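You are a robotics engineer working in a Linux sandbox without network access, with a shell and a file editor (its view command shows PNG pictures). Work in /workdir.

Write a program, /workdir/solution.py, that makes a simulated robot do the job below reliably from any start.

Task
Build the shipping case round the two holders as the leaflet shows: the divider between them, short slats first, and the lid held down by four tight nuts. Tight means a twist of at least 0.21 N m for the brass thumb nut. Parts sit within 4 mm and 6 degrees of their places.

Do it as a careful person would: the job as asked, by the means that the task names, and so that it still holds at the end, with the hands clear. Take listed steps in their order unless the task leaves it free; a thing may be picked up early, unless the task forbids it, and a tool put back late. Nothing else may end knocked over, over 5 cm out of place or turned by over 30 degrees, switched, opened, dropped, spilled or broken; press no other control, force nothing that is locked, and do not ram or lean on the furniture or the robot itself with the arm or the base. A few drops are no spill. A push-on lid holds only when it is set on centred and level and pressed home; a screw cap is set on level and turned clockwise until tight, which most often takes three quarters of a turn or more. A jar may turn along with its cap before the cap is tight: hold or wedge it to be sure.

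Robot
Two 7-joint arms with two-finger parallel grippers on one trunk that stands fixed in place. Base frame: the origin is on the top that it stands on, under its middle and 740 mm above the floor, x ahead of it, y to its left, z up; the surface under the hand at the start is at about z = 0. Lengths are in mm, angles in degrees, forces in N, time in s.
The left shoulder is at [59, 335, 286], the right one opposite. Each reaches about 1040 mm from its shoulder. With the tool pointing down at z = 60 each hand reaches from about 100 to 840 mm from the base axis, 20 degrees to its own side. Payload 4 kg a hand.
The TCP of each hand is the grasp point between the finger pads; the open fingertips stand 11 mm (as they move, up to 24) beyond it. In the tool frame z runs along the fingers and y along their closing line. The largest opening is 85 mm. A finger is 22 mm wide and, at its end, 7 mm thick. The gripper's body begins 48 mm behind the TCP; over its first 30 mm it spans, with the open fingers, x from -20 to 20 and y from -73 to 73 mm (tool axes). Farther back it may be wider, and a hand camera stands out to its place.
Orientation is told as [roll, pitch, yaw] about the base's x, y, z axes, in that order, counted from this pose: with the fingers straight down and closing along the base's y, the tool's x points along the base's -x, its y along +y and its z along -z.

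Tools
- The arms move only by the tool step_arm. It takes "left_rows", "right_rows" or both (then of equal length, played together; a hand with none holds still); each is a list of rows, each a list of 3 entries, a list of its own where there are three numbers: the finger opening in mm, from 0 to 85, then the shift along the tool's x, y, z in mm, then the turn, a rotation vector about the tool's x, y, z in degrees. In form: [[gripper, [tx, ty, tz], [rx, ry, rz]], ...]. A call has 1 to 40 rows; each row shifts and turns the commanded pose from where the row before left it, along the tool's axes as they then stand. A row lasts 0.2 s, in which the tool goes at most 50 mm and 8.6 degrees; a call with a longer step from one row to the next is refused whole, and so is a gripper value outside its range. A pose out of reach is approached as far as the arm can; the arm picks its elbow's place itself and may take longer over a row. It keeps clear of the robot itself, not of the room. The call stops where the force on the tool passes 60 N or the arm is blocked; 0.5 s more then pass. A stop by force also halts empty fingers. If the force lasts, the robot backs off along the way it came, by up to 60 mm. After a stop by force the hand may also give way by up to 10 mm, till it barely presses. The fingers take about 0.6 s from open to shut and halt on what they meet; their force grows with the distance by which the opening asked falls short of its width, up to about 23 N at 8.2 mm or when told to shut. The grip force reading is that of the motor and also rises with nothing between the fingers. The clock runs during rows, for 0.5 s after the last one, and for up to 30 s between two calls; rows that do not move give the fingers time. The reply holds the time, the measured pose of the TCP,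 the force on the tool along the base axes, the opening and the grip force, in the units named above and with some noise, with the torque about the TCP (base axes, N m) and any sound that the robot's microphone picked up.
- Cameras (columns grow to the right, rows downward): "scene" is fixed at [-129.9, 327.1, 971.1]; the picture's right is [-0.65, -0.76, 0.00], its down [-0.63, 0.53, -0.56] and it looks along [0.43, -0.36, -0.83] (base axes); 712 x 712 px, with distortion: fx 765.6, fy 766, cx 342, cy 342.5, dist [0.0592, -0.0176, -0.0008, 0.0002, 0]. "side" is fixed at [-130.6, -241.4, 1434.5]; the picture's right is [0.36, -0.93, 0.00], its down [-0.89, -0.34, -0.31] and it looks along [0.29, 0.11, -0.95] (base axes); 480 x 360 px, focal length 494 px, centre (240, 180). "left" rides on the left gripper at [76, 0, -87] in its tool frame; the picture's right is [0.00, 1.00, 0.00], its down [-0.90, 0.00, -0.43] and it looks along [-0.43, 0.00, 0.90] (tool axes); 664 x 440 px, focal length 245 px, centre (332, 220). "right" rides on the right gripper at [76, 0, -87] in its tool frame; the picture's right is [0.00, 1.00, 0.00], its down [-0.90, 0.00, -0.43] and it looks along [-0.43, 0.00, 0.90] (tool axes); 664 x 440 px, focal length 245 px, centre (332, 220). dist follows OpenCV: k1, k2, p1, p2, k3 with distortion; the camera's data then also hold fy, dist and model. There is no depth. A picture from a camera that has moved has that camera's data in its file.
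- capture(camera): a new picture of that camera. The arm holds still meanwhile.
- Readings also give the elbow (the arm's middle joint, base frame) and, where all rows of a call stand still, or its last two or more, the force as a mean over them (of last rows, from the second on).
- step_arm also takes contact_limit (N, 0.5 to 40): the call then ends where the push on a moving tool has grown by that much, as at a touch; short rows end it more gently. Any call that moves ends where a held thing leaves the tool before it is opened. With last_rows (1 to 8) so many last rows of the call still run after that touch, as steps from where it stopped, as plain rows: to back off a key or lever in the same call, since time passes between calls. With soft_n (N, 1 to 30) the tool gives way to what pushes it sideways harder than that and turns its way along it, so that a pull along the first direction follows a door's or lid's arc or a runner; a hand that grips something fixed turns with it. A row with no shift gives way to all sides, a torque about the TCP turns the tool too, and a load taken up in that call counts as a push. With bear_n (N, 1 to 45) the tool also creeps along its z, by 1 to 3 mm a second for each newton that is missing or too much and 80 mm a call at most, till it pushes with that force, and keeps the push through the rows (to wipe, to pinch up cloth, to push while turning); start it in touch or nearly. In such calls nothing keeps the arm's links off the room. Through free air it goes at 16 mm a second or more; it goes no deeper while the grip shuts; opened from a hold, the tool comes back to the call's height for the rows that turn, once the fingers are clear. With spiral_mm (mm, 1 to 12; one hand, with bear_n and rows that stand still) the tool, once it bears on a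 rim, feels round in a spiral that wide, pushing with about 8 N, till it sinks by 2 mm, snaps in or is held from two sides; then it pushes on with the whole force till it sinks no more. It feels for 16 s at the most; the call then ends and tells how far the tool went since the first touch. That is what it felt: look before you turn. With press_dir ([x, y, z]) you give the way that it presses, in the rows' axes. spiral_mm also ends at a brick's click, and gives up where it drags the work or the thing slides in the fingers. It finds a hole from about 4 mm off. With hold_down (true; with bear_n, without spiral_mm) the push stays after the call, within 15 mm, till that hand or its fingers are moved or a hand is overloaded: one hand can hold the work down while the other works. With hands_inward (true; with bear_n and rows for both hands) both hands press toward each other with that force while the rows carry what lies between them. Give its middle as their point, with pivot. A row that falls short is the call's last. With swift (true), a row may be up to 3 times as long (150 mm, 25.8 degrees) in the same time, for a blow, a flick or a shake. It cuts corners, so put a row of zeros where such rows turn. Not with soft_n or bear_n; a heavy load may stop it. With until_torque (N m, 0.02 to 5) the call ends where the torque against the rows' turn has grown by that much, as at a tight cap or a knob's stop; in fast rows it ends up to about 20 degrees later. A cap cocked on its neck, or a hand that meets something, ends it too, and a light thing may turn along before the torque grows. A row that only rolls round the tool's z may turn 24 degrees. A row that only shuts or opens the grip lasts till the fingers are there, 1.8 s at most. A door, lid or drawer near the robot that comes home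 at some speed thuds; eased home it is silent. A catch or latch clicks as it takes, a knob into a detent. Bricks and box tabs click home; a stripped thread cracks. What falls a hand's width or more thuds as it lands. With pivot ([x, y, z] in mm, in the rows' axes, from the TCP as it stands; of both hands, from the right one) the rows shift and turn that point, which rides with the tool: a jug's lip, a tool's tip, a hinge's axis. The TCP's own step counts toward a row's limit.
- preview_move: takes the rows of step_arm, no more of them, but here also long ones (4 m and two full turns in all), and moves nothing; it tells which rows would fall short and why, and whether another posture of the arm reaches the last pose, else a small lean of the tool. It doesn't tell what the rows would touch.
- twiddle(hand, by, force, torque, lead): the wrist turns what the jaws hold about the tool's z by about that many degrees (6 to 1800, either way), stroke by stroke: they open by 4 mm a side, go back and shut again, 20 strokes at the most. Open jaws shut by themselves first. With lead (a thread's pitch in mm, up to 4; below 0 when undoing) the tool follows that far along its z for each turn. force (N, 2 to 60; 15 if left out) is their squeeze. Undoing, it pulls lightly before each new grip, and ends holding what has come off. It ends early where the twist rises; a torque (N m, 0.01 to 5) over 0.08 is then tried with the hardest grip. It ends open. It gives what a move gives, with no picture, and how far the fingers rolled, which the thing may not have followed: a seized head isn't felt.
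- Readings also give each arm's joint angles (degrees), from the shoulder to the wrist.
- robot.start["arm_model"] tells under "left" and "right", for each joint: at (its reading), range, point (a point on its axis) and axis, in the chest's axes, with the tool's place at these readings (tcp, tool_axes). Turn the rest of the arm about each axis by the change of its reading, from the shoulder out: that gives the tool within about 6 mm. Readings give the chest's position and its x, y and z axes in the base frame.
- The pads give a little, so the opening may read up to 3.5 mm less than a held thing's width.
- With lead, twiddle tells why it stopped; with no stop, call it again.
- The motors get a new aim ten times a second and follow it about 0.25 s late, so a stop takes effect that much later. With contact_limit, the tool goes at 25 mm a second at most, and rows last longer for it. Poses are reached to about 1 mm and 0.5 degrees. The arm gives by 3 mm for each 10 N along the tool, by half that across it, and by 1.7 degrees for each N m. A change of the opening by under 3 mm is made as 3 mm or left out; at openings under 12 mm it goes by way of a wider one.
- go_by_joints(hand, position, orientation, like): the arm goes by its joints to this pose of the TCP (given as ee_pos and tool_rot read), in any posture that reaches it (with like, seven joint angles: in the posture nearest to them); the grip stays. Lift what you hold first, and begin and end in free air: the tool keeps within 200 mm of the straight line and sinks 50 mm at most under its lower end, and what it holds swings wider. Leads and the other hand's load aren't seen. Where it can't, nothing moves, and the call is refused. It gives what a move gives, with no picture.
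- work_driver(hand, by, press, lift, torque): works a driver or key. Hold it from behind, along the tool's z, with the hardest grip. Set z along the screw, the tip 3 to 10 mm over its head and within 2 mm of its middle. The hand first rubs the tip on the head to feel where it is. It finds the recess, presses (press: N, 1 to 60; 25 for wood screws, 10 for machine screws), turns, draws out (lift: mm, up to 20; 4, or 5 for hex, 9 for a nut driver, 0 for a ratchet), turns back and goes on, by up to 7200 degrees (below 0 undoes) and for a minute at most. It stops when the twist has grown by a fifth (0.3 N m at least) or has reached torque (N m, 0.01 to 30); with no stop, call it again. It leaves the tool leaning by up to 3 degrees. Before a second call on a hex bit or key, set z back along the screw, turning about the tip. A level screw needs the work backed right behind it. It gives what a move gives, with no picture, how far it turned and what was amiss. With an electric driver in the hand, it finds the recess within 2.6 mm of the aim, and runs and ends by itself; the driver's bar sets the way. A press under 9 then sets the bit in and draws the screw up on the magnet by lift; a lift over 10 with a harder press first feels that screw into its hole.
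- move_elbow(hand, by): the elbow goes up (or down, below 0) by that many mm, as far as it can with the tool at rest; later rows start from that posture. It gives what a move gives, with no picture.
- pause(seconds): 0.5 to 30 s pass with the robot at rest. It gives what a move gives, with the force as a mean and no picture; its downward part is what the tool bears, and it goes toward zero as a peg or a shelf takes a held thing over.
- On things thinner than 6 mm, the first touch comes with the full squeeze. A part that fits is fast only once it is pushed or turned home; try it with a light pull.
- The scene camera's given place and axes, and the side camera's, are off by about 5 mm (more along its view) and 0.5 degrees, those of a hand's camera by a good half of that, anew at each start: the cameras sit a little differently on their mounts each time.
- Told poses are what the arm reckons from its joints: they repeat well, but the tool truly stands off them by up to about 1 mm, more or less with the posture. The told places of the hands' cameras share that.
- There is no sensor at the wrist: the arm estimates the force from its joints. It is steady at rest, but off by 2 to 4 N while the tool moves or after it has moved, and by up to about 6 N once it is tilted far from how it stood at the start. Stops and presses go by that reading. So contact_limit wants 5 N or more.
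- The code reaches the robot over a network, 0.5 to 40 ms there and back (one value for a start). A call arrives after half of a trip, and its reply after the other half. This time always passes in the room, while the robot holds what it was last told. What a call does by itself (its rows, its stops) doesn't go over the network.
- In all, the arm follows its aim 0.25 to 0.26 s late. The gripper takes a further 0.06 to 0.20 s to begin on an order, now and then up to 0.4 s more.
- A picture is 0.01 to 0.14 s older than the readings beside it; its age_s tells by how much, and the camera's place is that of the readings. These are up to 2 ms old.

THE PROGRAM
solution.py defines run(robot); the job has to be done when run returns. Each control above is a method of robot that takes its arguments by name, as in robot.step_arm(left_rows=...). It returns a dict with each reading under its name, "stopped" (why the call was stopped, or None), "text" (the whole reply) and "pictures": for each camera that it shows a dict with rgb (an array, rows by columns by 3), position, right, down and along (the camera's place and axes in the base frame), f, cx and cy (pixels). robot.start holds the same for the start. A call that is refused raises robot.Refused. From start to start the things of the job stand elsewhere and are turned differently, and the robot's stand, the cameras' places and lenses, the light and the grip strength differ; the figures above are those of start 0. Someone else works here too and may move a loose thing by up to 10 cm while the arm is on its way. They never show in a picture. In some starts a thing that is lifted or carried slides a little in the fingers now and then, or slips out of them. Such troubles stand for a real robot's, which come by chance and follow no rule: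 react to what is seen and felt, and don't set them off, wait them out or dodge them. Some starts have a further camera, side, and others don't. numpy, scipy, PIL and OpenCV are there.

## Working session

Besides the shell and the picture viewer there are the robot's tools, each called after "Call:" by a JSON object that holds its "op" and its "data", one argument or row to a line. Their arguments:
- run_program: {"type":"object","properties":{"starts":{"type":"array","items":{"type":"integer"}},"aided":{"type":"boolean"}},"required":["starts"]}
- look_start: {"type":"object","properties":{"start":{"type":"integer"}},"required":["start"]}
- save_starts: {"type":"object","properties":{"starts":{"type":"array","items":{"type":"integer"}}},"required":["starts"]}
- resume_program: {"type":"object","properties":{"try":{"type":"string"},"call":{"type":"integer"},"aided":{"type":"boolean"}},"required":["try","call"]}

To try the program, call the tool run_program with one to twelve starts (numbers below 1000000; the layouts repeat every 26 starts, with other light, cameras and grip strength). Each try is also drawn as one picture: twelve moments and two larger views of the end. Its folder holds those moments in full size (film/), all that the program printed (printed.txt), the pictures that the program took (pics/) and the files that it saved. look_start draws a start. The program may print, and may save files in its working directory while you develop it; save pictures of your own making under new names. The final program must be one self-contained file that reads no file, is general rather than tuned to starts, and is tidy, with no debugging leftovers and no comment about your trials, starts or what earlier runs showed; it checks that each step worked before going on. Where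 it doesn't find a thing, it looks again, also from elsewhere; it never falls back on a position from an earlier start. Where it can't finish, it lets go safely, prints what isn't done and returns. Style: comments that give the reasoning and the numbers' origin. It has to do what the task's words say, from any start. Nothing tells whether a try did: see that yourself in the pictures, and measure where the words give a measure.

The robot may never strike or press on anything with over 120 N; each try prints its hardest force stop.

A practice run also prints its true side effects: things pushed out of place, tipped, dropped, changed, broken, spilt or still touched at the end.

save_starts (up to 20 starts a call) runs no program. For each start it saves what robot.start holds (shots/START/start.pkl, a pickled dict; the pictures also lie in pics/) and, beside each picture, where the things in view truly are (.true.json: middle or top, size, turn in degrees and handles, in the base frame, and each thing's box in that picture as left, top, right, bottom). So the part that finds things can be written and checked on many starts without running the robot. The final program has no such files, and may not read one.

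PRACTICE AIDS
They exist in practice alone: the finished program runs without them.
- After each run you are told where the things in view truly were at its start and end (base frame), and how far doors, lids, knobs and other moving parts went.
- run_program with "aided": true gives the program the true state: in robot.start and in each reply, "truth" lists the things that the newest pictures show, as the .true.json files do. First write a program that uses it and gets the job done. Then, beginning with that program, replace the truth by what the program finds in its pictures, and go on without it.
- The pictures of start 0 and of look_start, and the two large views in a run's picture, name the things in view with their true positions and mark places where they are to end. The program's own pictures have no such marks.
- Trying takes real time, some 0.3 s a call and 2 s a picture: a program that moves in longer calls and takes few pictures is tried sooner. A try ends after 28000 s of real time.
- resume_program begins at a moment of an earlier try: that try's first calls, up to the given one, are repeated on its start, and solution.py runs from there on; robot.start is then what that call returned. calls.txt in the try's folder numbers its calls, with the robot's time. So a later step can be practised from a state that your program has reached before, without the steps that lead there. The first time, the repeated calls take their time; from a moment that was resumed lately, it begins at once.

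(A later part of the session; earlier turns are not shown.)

Call:
{"op": "run_program", "data": {
  "starts": [7,10,2,28,17,18,19,20,21,22,23,24]
}}

```text
start 7: the program ran to its end; ended at 1125 s after 697 calls; force stops 0; side effects: none; picture: runs/025_start7/film.png
truly, at the start (base frame, mm): case floor middle [405.0, -60.0, 99.0], turned -90.0 degrees; short slat middle [226.0, -231.0, 14.0], turned 0.0 degrees; short slat middle [199.0, -289.0, 14.0], turned -2.0 degrees; long slat middle [268.0, 132.0, 14.0], turned 3.0 degrees; long slat middle [300.0, 174.0, 14.0], turned 0.0 degrees; short slat middle [214.0, -345.0, 14.0], turned -2.0 degrees; short slat middle [241.0, -400.0, 14.0], turned 3.0 degrees; long slat middle [268.0, 227.0, 14.0], turned -3.0 degrees; long slat middle [288.0, 276.0, 14.0], turned 0.0 degrees; short slat middle [213.0, -447.0, 14.0], turned 6.0 degrees; short slat middle [262.0, -533.0, 14.0], turned -2.0 degrees; long slat middle [280.0, 328.0, 14.0], turned 1.0 degrees; long slat middle [237.0, 389.0, 14.0], turned 11.0 degrees; waxed holder middle [404.0, -270.0, 79.0], turned -102.0 degrees; waxed holder middle [516.0, -396.0, 79.0], turned -115.0 degrees; card divider middle [459.0, 204.0, 76.0], turned -94.0 degrees
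truly, at the end (base frame, mm): case floor middle [406.0, -60.0, 99.0], turned -90.0 degrees; short slat middle [406.0, 43.0, 26.0], turned -180.0 degrees; short slat middle [404.0, 43.0, 80.0], turned -180.0 degrees; long slat middle [343.0, -62.0, 107.0], turned 90.0 degrees; long slat middle [468.0, -60.0, 161.0], turned 90.0 degrees; short slat middle [406.0, -163.0, 26.0], turned 0.0 degrees; short slat middle [406.0, -163.0, 80.0], turned 0.0 degrees; long slat middle [344.0, -59.0, 161.0], turned 90.0 degrees; long slat middle [467.0, -61.0, 53.0], turned 91.0 degrees; short slat middle [406.0, -163.0, 134.0], turned 0.0 degrees; short slat middle [404.0, 43.0, 134.0], turned 1.0 degrees; long slat middle [344.0, -60.0, 53.0], turned 90.0 degrees; long slat middle [467.0, -61.0, 107.0], turned 90.0 degrees; waxed holder middle [405.0, -15.0, 91.0], turned -90.0 degrees; waxed holder middle [407.0, -106.0, 91.0], turned -89.0 degrees; card divider middle [408.0, -60.0, 82.0], turned 0.0 degrees
Looking again: the long slat isn't where it was.
Looking again: the short slat slipped out of the fingers.
Looking again: the nut slipped out of the fingers.
Looking again: the nut isn't where it was.
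Looking again: the nut isn't where it was.
Looking again: the nut isn't where it was.
Looking again: the nut isn't where it was.
Looking again: the nut isn't where it was.
Looking again: the nut isn't where it was.
Looking again: the nut isn't where it was.
Not done: nut, nut, nut.
end: real 1583 s, robot 1125 s, 697 calls, 3 steps left

start 10: the program ran to its end; ended at 657 s after 494 calls; force stops 0; side effects: none; picture: runs/025_start10/film.png
truly, at the start (base frame, mm): case floor middle [405.0, -110.0, 99.0], turned -90.0 degrees; short slat middle [292.0, -272.0, 14.0], turned 0.0 degrees; short slat middle [256.0, -346.0, 14.0], turned 1.0 degrees; long slat middle [223.0, 65.0, 14.0], turned 1.0 degrees; long slat middle [257.0, 126.0, 14.0], turned 5.0 degrees; short slat middle [226.0, -394.0, 14.0], turned -3.0 degrees; short slat middle [210.0, -438.0, 14.0], turned 2.0 degrees; long slat middle [300.0, 173.0, 14.0], turned 0.0 degrees; long slat middle [262.0, 217.0, 14.0], turned 1.0 degrees; short slat middle [241.0, -497.0, 14.0], turned -4.0 degrees; short slat middle [221.0, -563.0, 14.0], turned -8.0 degrees; long slat middle [290.0, 270.0, 14.0], turned -6.0 degrees; long slat middle [249.0, 351.0, 14.0], turned -10.0 degrees; waxed holder middle [404.0, -351.0, 79.0], turned -103.0 degrees; waxed holder middle [434.0, -460.0, 79.0], turned -93.0 degrees; card divider middle [433.0, 94.0, 76.0], turned -75.0 degrees
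truly, at the end (base frame, mm): case floor middle [405.0, -110.0, 99.0], turned -90.0 degrees; short slat middle [404.0, -213.0, 26.0], turned 0.0 degrees; short slat middle [405.0, -7.0, 26.0], turned -1.0 degrees; long slat middle [466.0, -109.0, 53.0], turned 90.0 degrees; long slat middle [467.0, -109.0, 107.0], turned 90.0 degrees; short slat middle [406.0, -8.0, 80.0], turned 0.0 degrees; short slat middle [405.0, -6.0, 134.0], turned 0.0 degrees; long slat middle [468.0, -109.0, 161.0], turned 90.0 degrees; long slat middle [343.0, -109.0, 107.0], turned 90.0 degrees; short slat middle [405.0, -213.0, 134.0], turned -1.0 degrees; short slat middle [406.0, -214.0, 80.0], turned 0.0 degrees; long slat middle [342.0, -109.0, 53.0], turned 90.0 degrees; long slat middle [343.0, -109.0, 161.0], turned 90.0 degrees; waxed holder middle [404.0, -63.0, 91.0], turned -90.0 degrees; waxed holder middle [405.0, -156.0, 91.0], turned -90.0 degrees; card divider middle [405.0, -110.0, 82.0], turned 0.0 degrees
The case is built and its four nuts are tight.
end: real 1125 s, robot 657 s, 494 calls, 0 steps left

start 2: the program ran to its end; ended at 1003 s after 656 calls; force stops 0; side effects: none; picture: runs/025_start2/film.png
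truly, at the start (base frame, mm): case floor middle [405.0, 90.0, 99.0], turned -90.0 degrees; short slat middle [210.0, -51.0, 14.0], turned -7.0 degrees; short slat middle [238.0, -124.0, 14.0], turned 22.0 degrees; long slat middle [264.0, 288.0, 14.0], turned 1.0 degrees; long slat middle [299.0, 331.0, 14.0], turned -3.0 degrees; short slat middle [252.0, -193.0, 14.0], turned 0.0 degrees; short slat middle [182.0, -244.0, 14.0], turned -2.0 degrees; long slat middle [305.0, 375.0, 14.0], turned 0.0 degrees; long slat middle [287.0, 416.0, 14.0], turned -1.0 degrees; short slat middle [241.0, -295.0, 14.0], turned -2.0 degrees; short slat middle [264.0, -373.0, 14.0], turned -17.0 degrees; long slat middle [300.0, 476.0, 14.0], turned 5.0 degrees; long slat middle [258.0, 551.0, 14.0], turned -3.0 degrees; waxed holder middle [430.0, -144.0, 79.0], turned -94.0 degrees; waxed holder middle [442.0, -270.0, 79.0], turned -99.0 degrees; card divider middle [456.0, 351.0, 76.0], turned -90.0 degrees
truly, at the end (base frame, mm): case floor middle [405.0, 91.0, 99.0], turned -90.0 degrees; short slat middle [405.0, 195.0, 26.0], turned 0.0 degrees; short slat middle [405.0, 193.0, 80.0], turned -180.0 degrees; long slat middle [344.0, 90.0, 53.0], turned 90.0 degrees; long slat middle [467.0, 92.0, 53.0], turned 90.0 degrees; short slat middle [406.0, -13.0, 26.0], turned 0.0 degrees; short slat middle [406.0, -12.0, 134.0], turned -180.0 degrees; long slat middle [343.0, 91.0, 107.0], turned 90.0 degrees; long slat middle [468.0, 91.0, 161.0], turned 90.0 degrees; short slat middle [404.0, 193.0, 134.0], turned -180.0 degrees; short slat middle [404.0, -13.0, 80.0], turned 0.0 degrees; long slat middle [468.0, 92.0, 107.0], turned 90.0 degrees; long slat middle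 [342.0, 91.0, 161.0], turned -90.0 degrees; waxed holder middle [404.0, 138.0, 91.0], turned -90.0 degrees; waxed holder middle [405.0, 45.0, 91.0], turned -90.0 degrees; card divider middle [405.0, 91.0, 82.0], turned 0.0 degrees
Looking again: the long slat slipped out of the fingers.
Looking again: the short slat slipped out of the fingers.
Looking again: the long slat slipped out of the fingers.
Looking again: the lid slipped out of the fingers.
The case is built and its four nuts are tight.
end: real 1560 s, robot 1003 s, 656 calls, 0 steps left

start 28: the program ran to its end; ended at 723 s after 525 calls; force stops 0; side effects: none; picture: runs/025_start28/film.png
truly, at the start (base frame, mm): case floor middle [405.0, 90.0, 99.0], turned -90.0 degrees; short slat middle [210.0, -51.0, 14.0], turned -7.0 degrees; short slat middle [238.0, -124.0, 14.0], turned 22.0 degrees; long slat middle [264.0, 288.0, 14.0], turned 1.0 degrees; long slat middle [299.0, 331.0, 14.0], turned -3.0 degrees; short slat middle [252.0, -193.0, 14.0], turned 0.0 degrees; short slat middle [182.0, -244.0, 14.0], turned -2.0 degrees; long slat middle [305.0, 375.0, 14.0], turned 0.0 degrees; long slat middle [287.0, 416.0, 14.0], turned -1.0 degrees; short slat middle [241.0, -295.0, 14.0], turned -2.0 degrees; short slat middle [264.0, -373.0, 14.0], turned -17.0 degrees; long slat middle [300.0, 476.0, 14.0], turned 5.0 degrees; long slat middle [258.0, 551.0, 14.0], turned -3.0 degrees; waxed holder middle [430.0, -144.0, 79.0], turned -94.0 degrees; waxed holder middle [442.0, -270.0, 79.0], turned -99.0 degrees; card divider middle [456.0, 351.0, 76.0], turned -90.0 degrees
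truly, at the end (base frame, mm): case floor middle [405.0, 90.0, 99.0], turned -90.0 degrees; short slat middle [404.0, 192.0, 26.0], turned 0.0 degrees; short slat middle [404.0, -12.0, 80.0], turned 0.0 degrees; long slat middle [466.0, 91.0, 53.0], turned 90.0 degrees; long slat middle [342.0, 89.0, 53.0], turned 90.0 degrees; short slat middle [406.0, -12.0, 26.0], turned 0.0 degrees; short slat middle [406.0, -13.0, 134.0], turned -180.0 degrees; long slat middle [342.0, 90.0, 107.0], turned 90.0 degrees; long slat middle [466.0, 90.0, 161.0], turned 90.0 degrees; short slat middle [405.0, 192.0, 134.0], turned 180.0 degrees; short slat middle [404.0, 194.0, 80.0], turned 180.0 degrees; long slat middle [466.0, 91.0, 107.0], turned 90.0 degrees; long slat middle [343.0, 91.0, 161.0], turned -90.0 degrees; waxed holder middle [406.0, 137.0, 91.0], turned -89.0 degrees; waxed holder middle [405.0, 44.0, 91.0], turned -90.0 degrees; card divider middle [405.0, 90.0, 82.0], turned 0.0 degrees
The case is built and its four nuts are tight.
end: real 1227 s, robot 724 s, 525 calls, 0 steps left

start 17: the program ran to its end; ended at 818 s after 565 calls; force stops 0; side effects: none; picture: runs/025_start17/film.png
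truly, at the start (base frame, mm): case floor middle [404.0, 76.0, 99.0], turned -90.0 degrees; short slat middle [261.0, -92.0, 14.0], turned 5.0 degrees; short slat middle [217.0, -147.0, 14.0], turned 8.0 degrees; long slat middle [286.0, 249.0, 14.0], turned 0.0 degrees; long slat middle [283.0, 309.0, 14.0], turned -10.0 degrees; short slat middle [245.0, -199.0, 14.0], turned -3.0 degrees; short slat middle [243.0, -251.0, 14.0], turned 0.0 degrees; long slat middle [303.0, 374.0, 14.0], turned -1.0 degrees; long slat middle [252.0, 424.0, 14.0], turned 1.0 degrees; short slat middle [265.0, -294.0, 14.0], turned -1.0 degrees; short slat middle [361.0, -376.0, 14.0], turned 28.0 degrees; long slat middle [300.0, 471.0, 14.0], turned 0.0 degrees; long slat middle [318.0, 579.0, 14.0], turned -34.0 degrees; waxed holder middle [411.0, -155.0, 79.0], turned -88.0 degrees; waxed holder middle [545.0, -276.0, 79.0], turned -66.0 degrees; card divider middle [465.0, 340.0, 76.0], turned -90.0 degrees
truly, at the end (base frame, mm): case floor middle [404.0, 76.0, 99.0], turned -90.0 degrees; short slat middle [405.0, 180.0, 80.0], turned 179.0 degrees; short slat middle [404.0, -26.0, 26.0], turned -1.0 degrees; long slat middle [343.0, 76.0, 107.0], turned 90.0 degrees; long slat middle [343.0, 78.0, 53.0], turned 90.0 degrees; short slat middle [405.0, 179.0, 26.0], turned 179.0 degrees; short slat middle [404.0, 180.0, 134.0], turned 180.0 degrees; long slat middle [465.0, 77.0, 107.0], turned 90.0 degrees; long slat middle [467.0, 77.0, 161.0], turned 90.0 degrees; short slat middle [404.0, -27.0, 80.0], turned 0.0 degrees; short slat middle [405.0, -27.0, 134.0], turned 0.0 degrees; long slat middle [343.0, 77.0, 161.0], turned 90.0 degrees; long slat middle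 [466.0, 75.0, 53.0], turned -91.0 degrees; waxed holder middle [405.0, 123.0, 91.0], turned -90.0 degrees; waxed holder middle [405.0, 30.0, 91.0], turned -90.0 degrees; card divider middle [404.0, 76.0, 82.0], turned 180.0 degrees
Looking again: the long slat isn't where it was.
Looking again: the long slat slipped out of the fingers.
The left arm keeps its posture: it found no way there; nothing moved
The case is built and its four nuts are tight.
end: real 1367 s, robot 818 s, 565 calls, 0 steps left

start 18: the program ran to its end; ended at 662 s after 496 calls; force stops 0; side effects: none; picture: runs/025_start18/film.png
truly, at the start (base frame, mm): case floor middle [395.0, -105.0, 99.0], turned -91.0 degrees; short slat middle [242.0, -287.0, 14.0], turned 13.0 degrees; short slat middle [244.0, -348.0, 14.0], turned -2.0 degrees; long slat middle [265.0, 73.0, 14.0], turned -7.0 degrees; long slat middle [300.0, 124.0, 14.0], turned 0.0 degrees; short slat middle [252.0, -393.0, 14.0], turned 0.0 degrees; short slat middle [195.0, -432.0, 14.0], turned -3.0 degrees; long slat middle [217.0, 175.0, 14.0], turned 0.0 degrees; long slat middle [250.0, 224.0, 14.0], turned 6.0 degrees; short slat middle [199.0, -480.0, 14.0], turned 4.0 degrees; short slat middle [244.0, -533.0, 14.0], turned 3.0 degrees; long slat middle [300.0, 276.0, 14.0], turned 3.0 degrees; long slat middle [372.0, 361.0, 14.0], turned 2.0 degrees; waxed holder middle [414.0, -328.0, 79.0], turned -114.0 degrees; waxed holder middle [475.0, -451.0, 79.0], turned -89.0 degrees; card divider middle [458.0, 93.0, 76.0], turned -93.0 degrees
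truly, at the end (base frame, mm): case floor middle [395.0, -105.0, 99.0], turned -90.0 degrees; short slat middle [395.0, -208.0, 26.0], turned 0.0 degrees; short slat middle [396.0, -2.0, 26.0], turned 0.0 degrees; long slat middle [334.0, -105.0, 53.0], turned 89.0 degrees; long slat middle [457.0, -105.0, 53.0], turned 89.0 degrees; short slat middle [395.0, -3.0, 80.0], turned -1.0 degrees; short slat middle [394.0, -208.0, 80.0], turned 0.0 degrees; long slat middle [457.0, -106.0, 161.0], turned 89.0 degrees; long slat middle [456.0, -105.0, 107.0], turned 89.0 degrees; short slat middle [393.0, -209.0, 134.0], turned 0.0 degrees; short slat middle [396.0, -3.0, 134.0], turned 0.0 degrees; long slat middle [333.0, -106.0, 107.0], turned 90.0 degrees; long slat middle [333.0, -104.0, 161.0], turned 90.0 degrees; waxed holder middle [395.0, -151.0, 91.0], turned -90.0 degrees; waxed holder middle [394.0, -59.0, 91.0], turned -91.0 degrees; card divider middle [395.0, -105.0, 82.0], turned 179.0 degrees
The case is built and its four nuts are tight.
end: real 1150 s, robot 662 s, 496 calls, 0 steps left

start 19: the program ran to its end; ended at 776 s after 537 calls; force stops 0; side effects: none; picture: runs/025_start19/film.png
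truly, at the start (base frame, mm): case floor middle [405.0, 90.0, 99.0], turned -90.0 degrees; short slat middle [231.0, -100.0, 14.0], turned 6.0 degrees; short slat middle [252.0, -144.0, 14.0], turned 0.0 degrees; long slat middle [284.0, 281.0, 14.0], turned -4.0 degrees; long slat middle [300.0, 324.0, 14.0], turned 0.0 degrees; short slat middle [190.0, -184.0, 14.0], turned -3.0 degrees; short slat middle [254.0, -239.0, 14.0], turned 11.0 degrees; long slat middle [276.0, 372.0, 14.0], turned 7.0 degrees; long slat middle [300.0, 422.0, 14.0], turned 0.0 degrees; short slat middle [249.0, -294.0, 14.0], turned -2.0 degrees; short slat middle [270.0, -347.0, 14.0], turned 0.0 degrees; long slat middle [280.0, 468.0, 14.0], turned 2.0 degrees; long slat middle [315.0, 534.0, 14.0], turned 6.0 degrees; waxed holder middle [407.0, -137.0, 79.0], turned -113.0 degrees; waxed holder middle [436.0, -274.0, 79.0], turned -97.0 degrees; card divider middle [473.0, 377.0, 76.0], turned -87.0 degrees
truly, at the end (base frame, mm): case floor middle [405.0, 90.0, 99.0], turned -90.0 degrees; short slat middle [405.0, 192.0, 134.0], turned 180.0 degrees; short slat middle [406.0, -14.0, 80.0], turned 0.0 degrees; long slat middle [342.0, 91.0, 53.0], turned 90.0 degrees; long slat middle [466.0, 89.0, 107.0], turned 90.0 degrees; short slat middle [405.0, -13.0, 134.0], turned 179.0 degrees; short slat middle [405.0, -14.0, 26.0], turned 0.0 degrees; long slat middle [467.0, 91.0, 53.0], turned 89.0 degrees; long slat middle [342.0, 91.0, 107.0], turned 90.0 degrees; short slat middle [404.0, 194.0, 26.0], turned -180.0 degrees; short slat middle [404.0, 193.0, 80.0], turned 179.0 degrees; long slat middle [342.0, 90.0, 161.0], turned 90.0 degrees; long slat middle [468.0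, 91.0, 161.0], turned -90.0 degrees; waxed holder middle [404.0, 136.0, 91.0], turned -90.0 degrees; waxed holder middle [405.0, 44.0, 91.0], turned -90.0 degrees; card divider middle [404.0, 90.0, 82.0], turned 0.0 degrees
Looking again: the long slat isn't where it was.
The left arm keeps its posture: it found no way there; nothing moved
Looking again: the left hand didn't get where it was sent: out of reach.
The case is built and its four nuts are tight.
end: real 1252 s, robot 776 s, 537 calls, 0 steps left

start 20: the program ran to its end; ended at 794 s after 562 calls; force stops 0; side effects: none; picture: runs/025_start20/film.png
truly, at the start (base frame, mm): case floor middle [399.0, -90.0, 99.0], turned -92.0 degrees; short slat middle [210.0, -307.0, 14.0], turned 1.0 degrees; short slat middle [252.0, -344.0, 14.0], turned 0.0 degrees; long slat middle [317.0, 67.0, 14.0], turned 5.0 degrees; long slat middle [239.0, 127.0, 14.0], turned -4.0 degrees; short slat middle [358.0, -400.0, 14.0], turned -2.0 degrees; short slat middle [190.0, -448.0, 14.0], turned 1.0 degrees; long slat middle [297.0, 177.0, 14.0], turned -4.0 degrees; long slat middle [252.0, 222.0, 14.0], turned 1.0 degrees; short slat middle [265.0, -497.0, 14.0], turned -2.0 degrees; short slat middle [210.0, -550.0, 14.0], turned 11.0 degrees; long slat middle [309.0, 282.0, 14.0], turned -2.0 degrees; long slat middle [261.0, 350.0, 14.0], turned 2.0 degrees; waxed holder middle [434.0, -330.0, 79.0], turned -87.0 degrees; waxed holder middle [505.0, -455.0, 79.0], turned -94.0 degrees; card divider middle [459.0, 164.0, 76.0], turned -94.0 degrees
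truly, at the end (base frame, mm): case floor middle [399.0, -91.0, 99.0], turned -91.0 degrees; short slat middle [400.0, 12.0, 80.0], turned 178.0 degrees; short slat middle [396.0, -195.0, 26.0], turned -1.0 degrees; long slat middle [337.0, -88.0, 161.0], turned -91.0 degrees; long slat middle [461.0, -93.0, 53.0], turned 88.0 degrees; short slat middle [402.0, 14.0, 26.0], turned 179.0 degrees; short slat middle [397.0, -195.0, 80.0], turned -1.0 degrees; long slat middle [461.0, -91.0, 161.0], turned 88.0 degrees; long slat middle [338.0, -89.0, 107.0], turned 89.0 degrees; short slat middle [397.0, -195.0, 134.0], turned -1.0 degrees; short slat middle [402.0, 11.0, 134.0], turned -1.0 degrees; long slat middle [337.0, -89.0, 53.0], turned 89.0 degrees; long slat middle [462.0, -91.0, 107.0], turned 89.0 degrees; waxed holder middle [401.0, -44.0, 91.0], turned -92.0 degrees; waxed holder middle [398.0, -137.0, 91.0], turned -91.0 degrees; card divider middle [399.0, -91.0, 82.0], turned -2.0 degrees
Looking again: the short slat slipped out of the fingers.
The case is built and its four nuts are tight.
end: real 1316 s, robot 794 s, 562 calls, 0 steps left

start 21: the program ran to its end; ended at 667 s after 496 calls; force stops 0; side effects: none; picture: runs/025_start21/film.png
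truly, at the start (base frame, mm): case floor middle [405.0, -10.0, 99.0], turned -90.0 degrees; short slat middle [212.0, -193.0, 14.0], turned -2.0 degrees; short slat middle [202.0, -255.0, 14.0], turned -1.0 degrees; long slat middle [297.0, 168.0, 14.0], turned 4.0 degrees; long slat middle [304.0, 215.0, 14.0], turned 3.0 degrees; short slat middle [244.0, -308.0, 14.0], turned 0.0 degrees; short slat middle [252.0, -342.0, 14.0], turned 0.0 degrees; long slat middle [312.0, 271.0, 14.0], turned -7.0 degrees; long slat middle [311.0, 320.0, 14.0], turned 0.0 degrees; short slat middle [240.0, -393.0, 14.0], turned -7.0 degrees; short slat middle [259.0, -489.0, 14.0], turned -4.0 degrees; long slat middle [301.0, 375.0, 14.0], turned 2.0 degrees; long slat middle [260.0, 452.0, 14.0], turned 13.0 degrees; waxed holder middle [406.0, -212.0, 79.0], turned -81.0 degrees; waxed holder middle [455.0, -333.0, 79.0], turned -78.0 degrees; card divider middle [479.0, 275.0, 76.0], turned -78.0 degrees
truly, at the end (base frame, mm): case floor middle [405.0, -10.0, 99.0], turned -90.0 degrees; short slat middle [405.0, 93.0, 26.0], turned -180.0 degrees; short slat middle [405.0, 93.0, 80.0], turned 180.0 degrees; long slat middle [344.0, -10.0, 161.0], turned 90.0 degrees; long slat middle [468.0, -9.0, 107.0], turned 90.0 degrees; short slat middle [405.0, 94.0, 134.0], turned -180.0 degrees; short slat middle [405.0, -113.0, 134.0], turned 1.0 degrees; long slat middle [467.0, -9.0, 53.0], turned 90.0 degrees; long slat middle [344.0, -9.0, 53.0], turned 90.0 degrees; short slat middle [404.0, -113.0, 26.0], turned 0.0 degrees; short slat middle [405.0, -112.0, 80.0], turned 0.0 degrees; long slat middle [344.0, -9.0, 107.0], turned 90.0 degrees; long slat middle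 [468.0, -10.0, 161.0], turned 90.0 degrees; waxed holder middle [405.0, 37.0, 91.0], turned -89.0 degrees; waxed holder middle [406.0, -57.0, 91.0], turned -90.0 degrees; card divider middle [406.0, -10.0, 82.0], turned 0.0 degrees
The case is built and its four nuts are tight.
end: real 1129 s, robot 667 s, 496 calls, 0 steps left

start 22: the program ran to its end; ended at 1240 s after 800 calls; force stops 0; side effects: none; picture: runs/025_start22/film.png
truly, at the start (base frame, mm): case floor middle [405.0, 40.0, 99.0], turned -90.0 degrees; short slat middle [255.0, -156.0, 14.0], turned -3.0 degrees; short slat middle [238.0, -208.0, 14.0], turned 0.0 degrees; long slat middle [269.0, 225.0, 14.0], turned 7.0 degrees; long slat middle [283.0, 280.0, 14.0], turned 2.0 degrees; short slat middle [246.0, -249.0, 14.0], turned -2.0 degrees; short slat middle [271.0, -299.0, 14.0], turned -4.0 degrees; long slat middle [312.0, 336.0, 14.0], turned 0.0 degrees; long slat middle [300.0, 372.0, 14.0], turned 0.0 degrees; short slat middle [231.0, -344.0, 14.0], turned -2.0 degrees; short slat middle [226.0, -424.0, 14.0], turned 21.0 degrees; long slat middle [299.0, 418.0, 14.0], turned -1.0 degrees; long slat middle [268.0, 510.0, 14.0], turned -8.0 degrees; waxed holder middle [421.0, -173.0, 79.0], turned -74.0 degrees; waxed holder middle [422.0, -316.0, 79.0], turned -88.0 degrees; card divider middle [481.0, 317.0, 76.0], turned -108.0 degrees
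truly, at the end (base frame, mm): case floor middle [405.0, 40.0, 99.0], turned -90.0 degrees; short slat middle [405.0, 143.0, 26.0], turned 180.0 degrees; short slat middle [406.0, -64.0, 80.0], turned 0.0 degrees; long slat middle [468.0, 40.0, 53.0], turned 90.0 degrees; long slat middle [343.0, 41.0, 53.0], turned 90.0 degrees; short slat middle [405.0, 143.0, 134.0], turned -180.0 degrees; short slat middle [406.0, -64.0, 26.0], turned 0.0 degrees; long slat middle [342.0, 39.0, 107.0], turned 90.0 degrees; long slat middle [468.0, 41.0, 161.0], turned 90.0 degrees; short slat middle [406.0, 143.0, 80.0], turned -180.0 degrees; short slat middle [405.0, -62.0, 134.0], turned -180.0 degrees; long slat middle [466.0, 41.0, 107.0], turned 90.0 degrees; long slat middle [343.0, 39.0, 161.0], turned -90.0 degrees; waxed holder middle [405.0, 87.0, 91.0], turned -90.0 degrees; waxed holder middle [405.0, -6.0, 91.0], turned -90.0 degrees; card divider middle [404.0, 40.0, 82.0], turned -180.0 degrees
Looking again: the long slat isn't where it was.
Looking again: the nut slipped out of the fingers.
Looking again: the nut slipped out of the fingers.
Looking again: the nut slipped out of the fingers.
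Looking again: no nut can be had.
Looking again: the nut isn't where it was.
Looking again: no nut can be had.
Looking again: no nut can be had.
Looking again: no nut can be had.
Looking again: the case isn't where it was.
Looking again: no nut can be had.
Not done: nut.
end: real 1845 s, robot 1240 s, 800 calls, 1 steps left

start 23: the program ran to its end; ended at 746 s after 545 calls; force stops 0; side effects: none; picture: runs/025_start23/film.png
truly, at the start (base frame, mm): case floor middle [405.0, 90.0, 99.0], turned -90.0 degrees; short slat middle [231.0, -90.0, 14.0], turned 4.0 degrees; short slat middle [211.0, -149.0, 14.0], turned 1.0 degrees; long slat middle [258.0, 280.0, 14.0], turned 2.0 degrees; long slat middle [282.0, 336.0, 14.0], turned -2.0 degrees; short slat middle [298.0, -186.0, 14.0], turned -2.0 degrees; short slat middle [295.0, -238.0, 14.0], turned 7.0 degrees; long slat middle [300.0, 373.0, 14.0], turned 0.0 degrees; long slat middle [291.0, 419.0, 14.0], turned 6.0 degrees; short slat middle [214.0, -300.0, 14.0], turned 2.0 degrees; short slat middle [313.0, -397.0, 14.0], turned 2.0 degrees; long slat middle [282.0, 475.0, 14.0], turned 5.0 degrees; long slat middle [317.0, 560.0, 14.0], turned -10.0 degrees; waxed holder middle [421.0, -97.0, 79.0], turned -100.0 degrees; waxed holder middle [528.0, -229.0, 79.0], turned -93.0 degrees; card divider middle [454.0, 342.0, 76.0], turned -90.0 degrees
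truly, at the end (base frame, mm): case floor middle [405.0, 89.0, 99.0], turned -90.0 degrees; short slat middle [404.0, 193.0, 26.0], turned -180.0 degrees; short slat middle [404.0, -14.0, 134.0], turned 0.0 degrees; long slat middle [466.0, 89.0, 53.0], turned 90.0 degrees; long slat middle [342.0, 88.0, 107.0], turned 90.0 degrees; short slat middle [404.0, 193.0, 134.0], turned 180.0 degrees; short slat middle [404.0, -15.0, 26.0], turned 0.0 degrees; long slat middle [466.0, 90.0, 161.0], turned 90.0 degrees; long slat middle [467.0, 90.0, 107.0], turned 90.0 degrees; short slat middle [406.0, 191.0, 80.0], turned -180.0 degrees; short slat middle [405.0, -15.0, 80.0], turned 1.0 degrees; long slat middle [343.0, 89.0, 161.0], turned 91.0 degrees; long slat middle [342.0, 88.0, 53.0], turned -90.0 degrees; waxed holder middle [406.0, 42.0, 91.0], turned -90.0 degrees; waxed holder middle [403.0, 135.0, 91.0], turned -89.0 degrees; card divider middle [403.0, 89.0, 82.0], turned 0.0 degrees
Looking again: the divider isn't to be seen in its place.
The case is built and its four nuts are tight.
end: real 1278 s, robot 746 s, 545 calls, 0 steps left

start 24: the program ran to its end; ended at 697 s after 512 calls; force stops 0; side effects: none; picture: runs/025_start24/film.png
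truly, at the start (base frame, mm): case floor middle [399.0, -78.0, 99.0], turned -88.0 degrees; short slat middle [210.0, -279.0, 14.0], turned 2.0 degrees; short slat middle [246.0, -338.0, 14.0], turned -16.0 degrees; long slat middle [276.0, 83.0, 14.0], turned -2.0 degrees; long slat middle [227.0, 130.0, 14.0], turned -3.0 degrees; short slat middle [187.0, -400.0, 14.0], turned -4.0 degrees; short slat middle [212.0, -446.0, 14.0], turned -5.0 degrees; long slat middle [305.0, 185.0, 14.0], turned -1.0 degrees; long slat middle [313.0, 225.0, 14.0], turned 2.0 degrees; short slat middle [252.0, -491.0, 14.0], turned 0.0 degrees; short slat middle [298.0, -602.0, 14.0], turned 23.0 degrees; long slat middle [277.0, 281.0, 14.0], turned 2.0 degrees; long slat middle [319.0, 362.0, 14.0], turned -2.0 degrees; waxed holder middle [404.0, -298.0, 79.0], turned -93.0 degrees; waxed holder middle [444.0, -445.0, 79.0], turned 173.0 degrees; card divider middle [461.0, 113.0, 76.0], turned -88.0 degrees
truly, at the end (base frame, mm): case floor middle [398.0, -78.0, 99.0], turned -88.0 degrees; short slat middle [395.0, 24.0, 80.0], turned 2.0 degrees; short slat middle [401.0, -181.0, 26.0], turned 2.0 degrees; long slat middle [337.0, -79.0, 161.0], turned 92.0 degrees; long slat middle [336.0, -79.0, 53.0], turned 92.0 degrees; short slat middle [396.0, 26.0, 134.0], turned -178.0 degrees; short slat middle [402.0, -180.0, 80.0], turned 2.0 degrees; long slat middle [461.0, -77.0, 161.0], turned 92.0 degrees; long slat middle [336.0, -79.0, 107.0], turned 92.0 degrees; short slat middle [402.0, -181.0, 134.0], turned 2.0 degrees; short slat middle [395.0, 25.0, 26.0], turned 2.0 degrees; long slat middle [461.0, -76.0, 53.0], turned 92.0 degrees; long slat middle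 [460.0, -76.0, 107.0], turned 92.0 degrees; waxed holder middle [397.0, -31.0, 91.0], turned -89.0 degrees; waxed holder middle [400.0, -123.0, 91.0], turned -88.0 degrees; card divider middle [399.0, -78.0, 82.0], turned 2.0 degrees
Looking again: the short slat isn't where it was.
The case is built and its four nuts are tight.
end: real 1165 s, robot 698 s, 512 calls, 0 steps left
```

```bash
cd /workdir && for s in 7 22; do echo "=== $s"; grep -n -E "==|!!|plan|astray|detect nut|~~" runs/025_start$s/log.txt | awk '/next lid/{f=1} f' | cut -c1-230 | head -70; done
```

```text
=== 7
613:== call 412 real 956s: put_in, 5 steps left, next lid
614:   plan 0.2s cost 0.8 left  (197.5 -46.1 -1.3 | -0.2 0.1 100.0) tool (196.5 -41.3 36.4 | -0.2 20.1 99.9) w18 o38 
624:== call 420 real 971s: insert, 5 steps left, next lid
649:== call 436 real 1009s: survey, 4 steps left, next nut
658:   detect nut 0.5s (403.2 -380.7 0.1 | -0.0 -0.0 0.0)s0.85 (374.0 -460.6 -0.2 | 0.0 -0.0 0.0)s0.84
659:== call 449 real 1034s: survey, 4 steps left, next nut
668:   detect nut 0.6s (471.1 291.9 -0.0 | -0.0 -0.0 -0.0)s0.94 (497.5 339.5 -0.3 | 0.0 0.0 -0.0)s0.83
669:== call 462 real 1063s: put_in, 4 steps left, next nut
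670:   plan 2.0s cost 0.6 right  (403.2 -380.7 0.1 | -0.0 -0.0 0.0) tool (403.2 -380.7 26.7 | 0.0 -0.0 -80.0) w26 o46 
682:!! TROUBLE the nut slipped out of the fingers
685:== call 474 real 1087s: survey, 4 steps left, next nut
699:   detect nut 1.1s (373.6 -460.7 -0.5 | -0.0 0.0 0.0)s0.83 (373.4 -347.7 -4.0 | -0.0 0.0 0.0)s0.70
700:== call 498 real 1131s: put_in, 4 steps left, next nut
701:   plan 2.2s cost 0.6 right  (373.6 -460.7 -0.5 | -0.0 0.0 0.0) tool (373.6 -460.6 26.0 | 0.0 0.0 140.0) w26 o46 
712:== call 507 real 1153s: insert, 4 steps left, next nut
733:== call 521 real 1185s: put_in, 3 steps left, next nut
734:   plan 1.9s cost 0.6 right  (373.4 -347.7 -4.0 | -0.0 0.0 0.0) tool (373.4 -347.7 22.6 | 0.0 -0.0 -160.0) w26 o46 
739:!! TROUBLE the nut isn't where it was
741:== call 526 real 1194s: survey, 3 steps left, next nut
749:   detect nut 0.5s (373.5 -348.0 -3.0 | 0.0 0.0 0.0)s0.72
750:== call 538 real 1216s: put_in, 3 steps left, next nut
751:   plan 1.7s cost 0.6 right  (373.5 -348.0 -3.0 | 0.0 0.0 0.0) tool (373.5 -348.0 23.5 | -0.0 0.0 -140.0) w26 o46 
756:!! TROUBLE the nut isn't where it was
758:== call 543 real 1228s: survey, 3 steps left, next nut
766:   detect nut 0.5s (373.2 -347.8 -3.2 | -0.0 0.0 0.0)s0.69
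767:== call 555 real 1251s: survey, 3 steps left, next nut
776:   detect nut 0.6s (471.3 292.1 0.6 | -0.0 0.0 0.0)s0.90 (498.0 339.6 -0.2 | -0.0 0.0 0.0)s0.80
777:== call 568 real 1274s: put_in, 3 steps left, next nut
778:   plan 5.5s cost 0.6 right  (373.2 -347.8 -3.2 | -0.0 0.0 0.0) tool (373.3 -347.8 23.4 | 0.0 -0.0 -180.0) w26 o46 
784:!! TROUBLE the nut isn't where it was
786:== call 574 real 1293s: survey, 3 steps left, next nut
793:   detect nut 0.4s (374.0 -348.0 -2.3 | 0.0 -0.0 -0.0)s0.68
794:== call 584 real 1312s: survey, 3 steps left, next nut
803:   detect nut 0.5s (471.1 292.0 -0.3 | -0.0 0.0 -0.0)s0.97 (497.6 339.5 0.0 | -0.0 0.0 -0.0)s0.85
804:== call 597 real 1338s: put_in, 3 steps left, next nut
805:   plan 7.8s cost 0.6 right  (374.0 -348.0 -2.3 | 0.0 -0.0 -0.0) tool (374.0 -348.0 24.3 | -0.0 0.0 -120.0) w26 o46 
811:!! TROUBLE the nut isn't where it was
813:== call 603 real 1363s: survey, 3 steps left, next nut
821:   detect nut 0.4s (373.6 -347.7 -2.8 | 0.0 0.0 -0.0)s0.73
822:== call 615 real 1385s: survey, 3 steps left, next nut
831:   detect nut 0.6s (471.0 292.1 -0.9 | -0.0 0.0 0.0)s0.82 (497.7 339.7 -1.4 | 0.0 0.0 -0.0)s0.75
832:== call 628 real 1417s: put_in, 3 steps left, next nut
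833:   plan 8.5s cost 0.6 right  (373.6 -347.7 -2.8 | 0.0 0.0 -0.0) tool (373.6 -347.7 23.7 | -0.0 -0.0 160.0) w26 o46 
839:!! TROUBLE the nut isn't where it was
841:== call 634 real 1440s: survey, 3 steps left, next nut
849:   detect nut 0.6s (374.0 -347.7 -2.8 | -0.0 0.0 0.0)s0.70
850:== call 646 real 1460s: survey, 3 steps left, next nut
858:   detect nut 0.6s (497.6 339.7 0.1 | -0.0 0.0 -0.0)s0.89 (471.1 292.2 0.1 | 0.0 0.0 -0.0)s0.86
859:== call 657 real 1480s: put_in, 3 steps left, next nut
860:   plan 9.5s cost 0.6 right  (374.0 -347.7 -2.8 | -0.0 0.0 0.0) tool (374.0 -347.7 23.8 | -0.0 -0.0 -100.0) w26 o46 
869:!! TROUBLE the nut isn't where it was
871:== call 665 real 1507s: survey, 3 steps left, next nut
879:   detect nut 0.6s (373.8 -347.8 -2.0 | -0.0 0.0 0.0)s0.65
880:== call 677 real 1529s: survey, 3 steps left, next nut
889:   detect nut 0.6s (471.1 292.2 0.2 | -0.0 0.0 -0.0)s0.88 (497.8 339.5 0.3 | 0.0 0.0 0.0)s0.82
890:== call 690 real 1554s: put_in, 3 steps left, next nut
891:   plan 8.7s cost 0.6 right  (373.8 -347.8 -2.0 | -0.0 0.0 0.0) tool (373.8 -347.8 24.6 | -0.0 -0.0 -80.0) w26 o46 
897:!! TROUBLE the nut isn't where it was
900:== call 697 real 1583s: end
=== 22
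559:== call 370 real 903s: put_in, 5 steps left, next lid
560:   plan 0.3s cost 0.7 right  (195.7 16.8 0.4 | -0.0 -0.0 113.2) tool (197.6 12.3 38.1 | 0.1 20.0 -66.8) w18 o38 
571:== call 379 real 922s: insert, 5 steps left, next lid
592:== call 393 real 957s: survey, 4 steps left, next nut
600:   detect nut 0.7s (428.2 -452.8 -0.2 | 0.0 0.0 -0.0)s0.98 (558.3 -408.5 -0.5 | 0.0 -0.0 -0.0)s0.93
601:== call 405 real 984s: survey, 4 steps left, next nut
610:   detect nut 0.5s (570.9 300.0 0.0 | 0.0 0.0 0.0)s0.92 (434.7 496.5 0.4 | 0.0 0.0 -0.0)s0.90
611:== call 418 real 1012s: put_in, 4 steps left, next nut
612:   plan 2.2s cost 0.6 right  (428.2 -452.8 -0.2 | 0.0 0.0 -0.0) tool (428.2 -452.8 26.4 | -0.0 -0.0 160.0) w26 o46 
624:!! TROUBLE the nut slipped out of the fingers
626:== call 429 real 1037s: survey, 4 steps left, next nut
640:   detect nut 1.2s (430.1 -453.3 0.1 | 0.0 0.0 -0.0)s0.99 (558.2 -408.5 0.3 | -0.0 -0.0 -0.0)s0.92
641:== call 453 real 1081s: put_in, 4 steps left, next nut
642:   plan 2.2s cost 0.6 right  (430.1 -453.3 0.1 | 0.0 0.0 -0.0) tool (430.1 -453.3 26.6 | -0.0 -0.0 -160.0) w26 o46 
652:== call 461 real 1102s: insert, 4 steps left, next nut
673:== call 475 real 1141s: put_in, 3 steps left, next nut
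674:   plan 2.0s cost 0.6 right  (558.2 -408.5 0.3 | -0.0 -0.0 -0.0) tool (558.2 -408.5 26.8 | 0.0 -0.0 -80.0) w26 o46 
684:== call 483 real 1157s: insert, 3 steps left, next nut
707:== call 498 real 1192s: put_in, 2 steps left, next nut
708:   plan 1.1s cost 0.6 left  (434.7 496.5 0.4 | 0.0 0.0 -0.0) tool (434.7 496.5 26.9 | 0.0 -0.0 80.0) w26 o46 
720:!! TROUBLE the nut slipped out of the fingers
723:== call 510 real 1210s: survey, 2 steps left, next nut
737:   detect nut 1.1s (434.9 496.6 -0.1 | 0.0 0.0 -0.0)s0.88 (571.0 299.5 0.1 | -0.0 0.0 -0.0)s0.85
738:== call 534 real 1250s: put_in, 2 steps left, next nut
739:   plan 1.1s cost 0.6 left  (434.9 496.6 -0.1 | 0.0 0.0 -0.0) tool (434.9 496.6 26.4 | 0.0 -0.0 100.0) w26 o46 
749:!! TROUBLE the nut slipped out of the fingers
752:== call 544 real 1274s: survey, 2 steps left, next nut
766:   detect nut 1.1s (570.9 299.5 0.2 | 0.0 0.0 -0.0)s0.82
767:   detect nut 0.2s
768:== call 568 real 1315s: survey, 2 steps left, next nut
777:   detect nut 0.5s
778:   detect nut 0.1s
779:== call 581 real 1339s: put_in, 2 steps left, next nut
780:   plan 2.5s cost 2.6 left  (570.9 299.5 0.2 | 0.0 0.0 -0.0) tool (570.9 299.5 26.7 | 0.0 0.0 40.0) w26 o32 
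791:== call 590 real 1357s: insert, 2 steps left, next nut
812:== call 604 real 1391s: put_in, 1 steps left, next nut
813:!! TROUBLE no nut can be had
814:== call 604 real 1391s: survey, 1 steps left, next nut
828:   detect nut 1.1s (473.8 501.3 -4.4 | 0.0 -0.0 -0.0)s0.61
829:== call 628 real 1442s: put_in, 1 steps left, next nut
830:   plan 1.0s cost 0.6 left  (473.8 501.3 -4.4 | 0.0 -0.0 -0.0) tool (473.8 501.3 22.1 | -0.0 -0.0 60.0) w26 o46 
835:!! TROUBLE the nut isn't where it was
837:== call 633 real 1463s: survey, 1 steps left, next nut
845:   detect nut 0.6s
846:   detect nut 0.1s (530.1 -61.5 182.1 | -0.0 -0.0 -0.0)s0.60
847:== call 645 real 1487s: survey, 1 steps left, next nut
856:   detect nut 0.5s
857:   detect nut 0.1s
858:== call 658 real 1509s: put_in, 1 steps left, next nut
859:!! TROUBLE no nut can be had
860:== call 658 real 1509s: survey, 1 steps left, next nut
867:   detect nut 0.5s
868:   detect nut 0.1s
869:== call 668 real 1531s: survey, 1 steps left, next nut
878:   detect nut 0.5s
879:   detect nut 0.2s
880:== call 681 real 1559s: put_in, 1 steps left, next nut
881:!! TROUBLE no nut can be had
882:== call 681 real 1559s: survey, 1 steps left, next nut
890:   detect nut 0.5s
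891:   detect nut 0.1s
892:== call 693 real 1586s: survey, 1 steps left, next nut
901:   detect nut 0.6s
902:   detect nut 0.1s
903:== call 706 real 1609s: put_in, 1 steps left, next nut
904:!! TROUBLE no nut can be had
905:== call 706 real 1609s: survey, 1 steps left, next nut
913:   detect nut 0.6s
914:   detect nut 0.1s
915:== call 718 real 1631s: survey, 1 steps left, next nut
```

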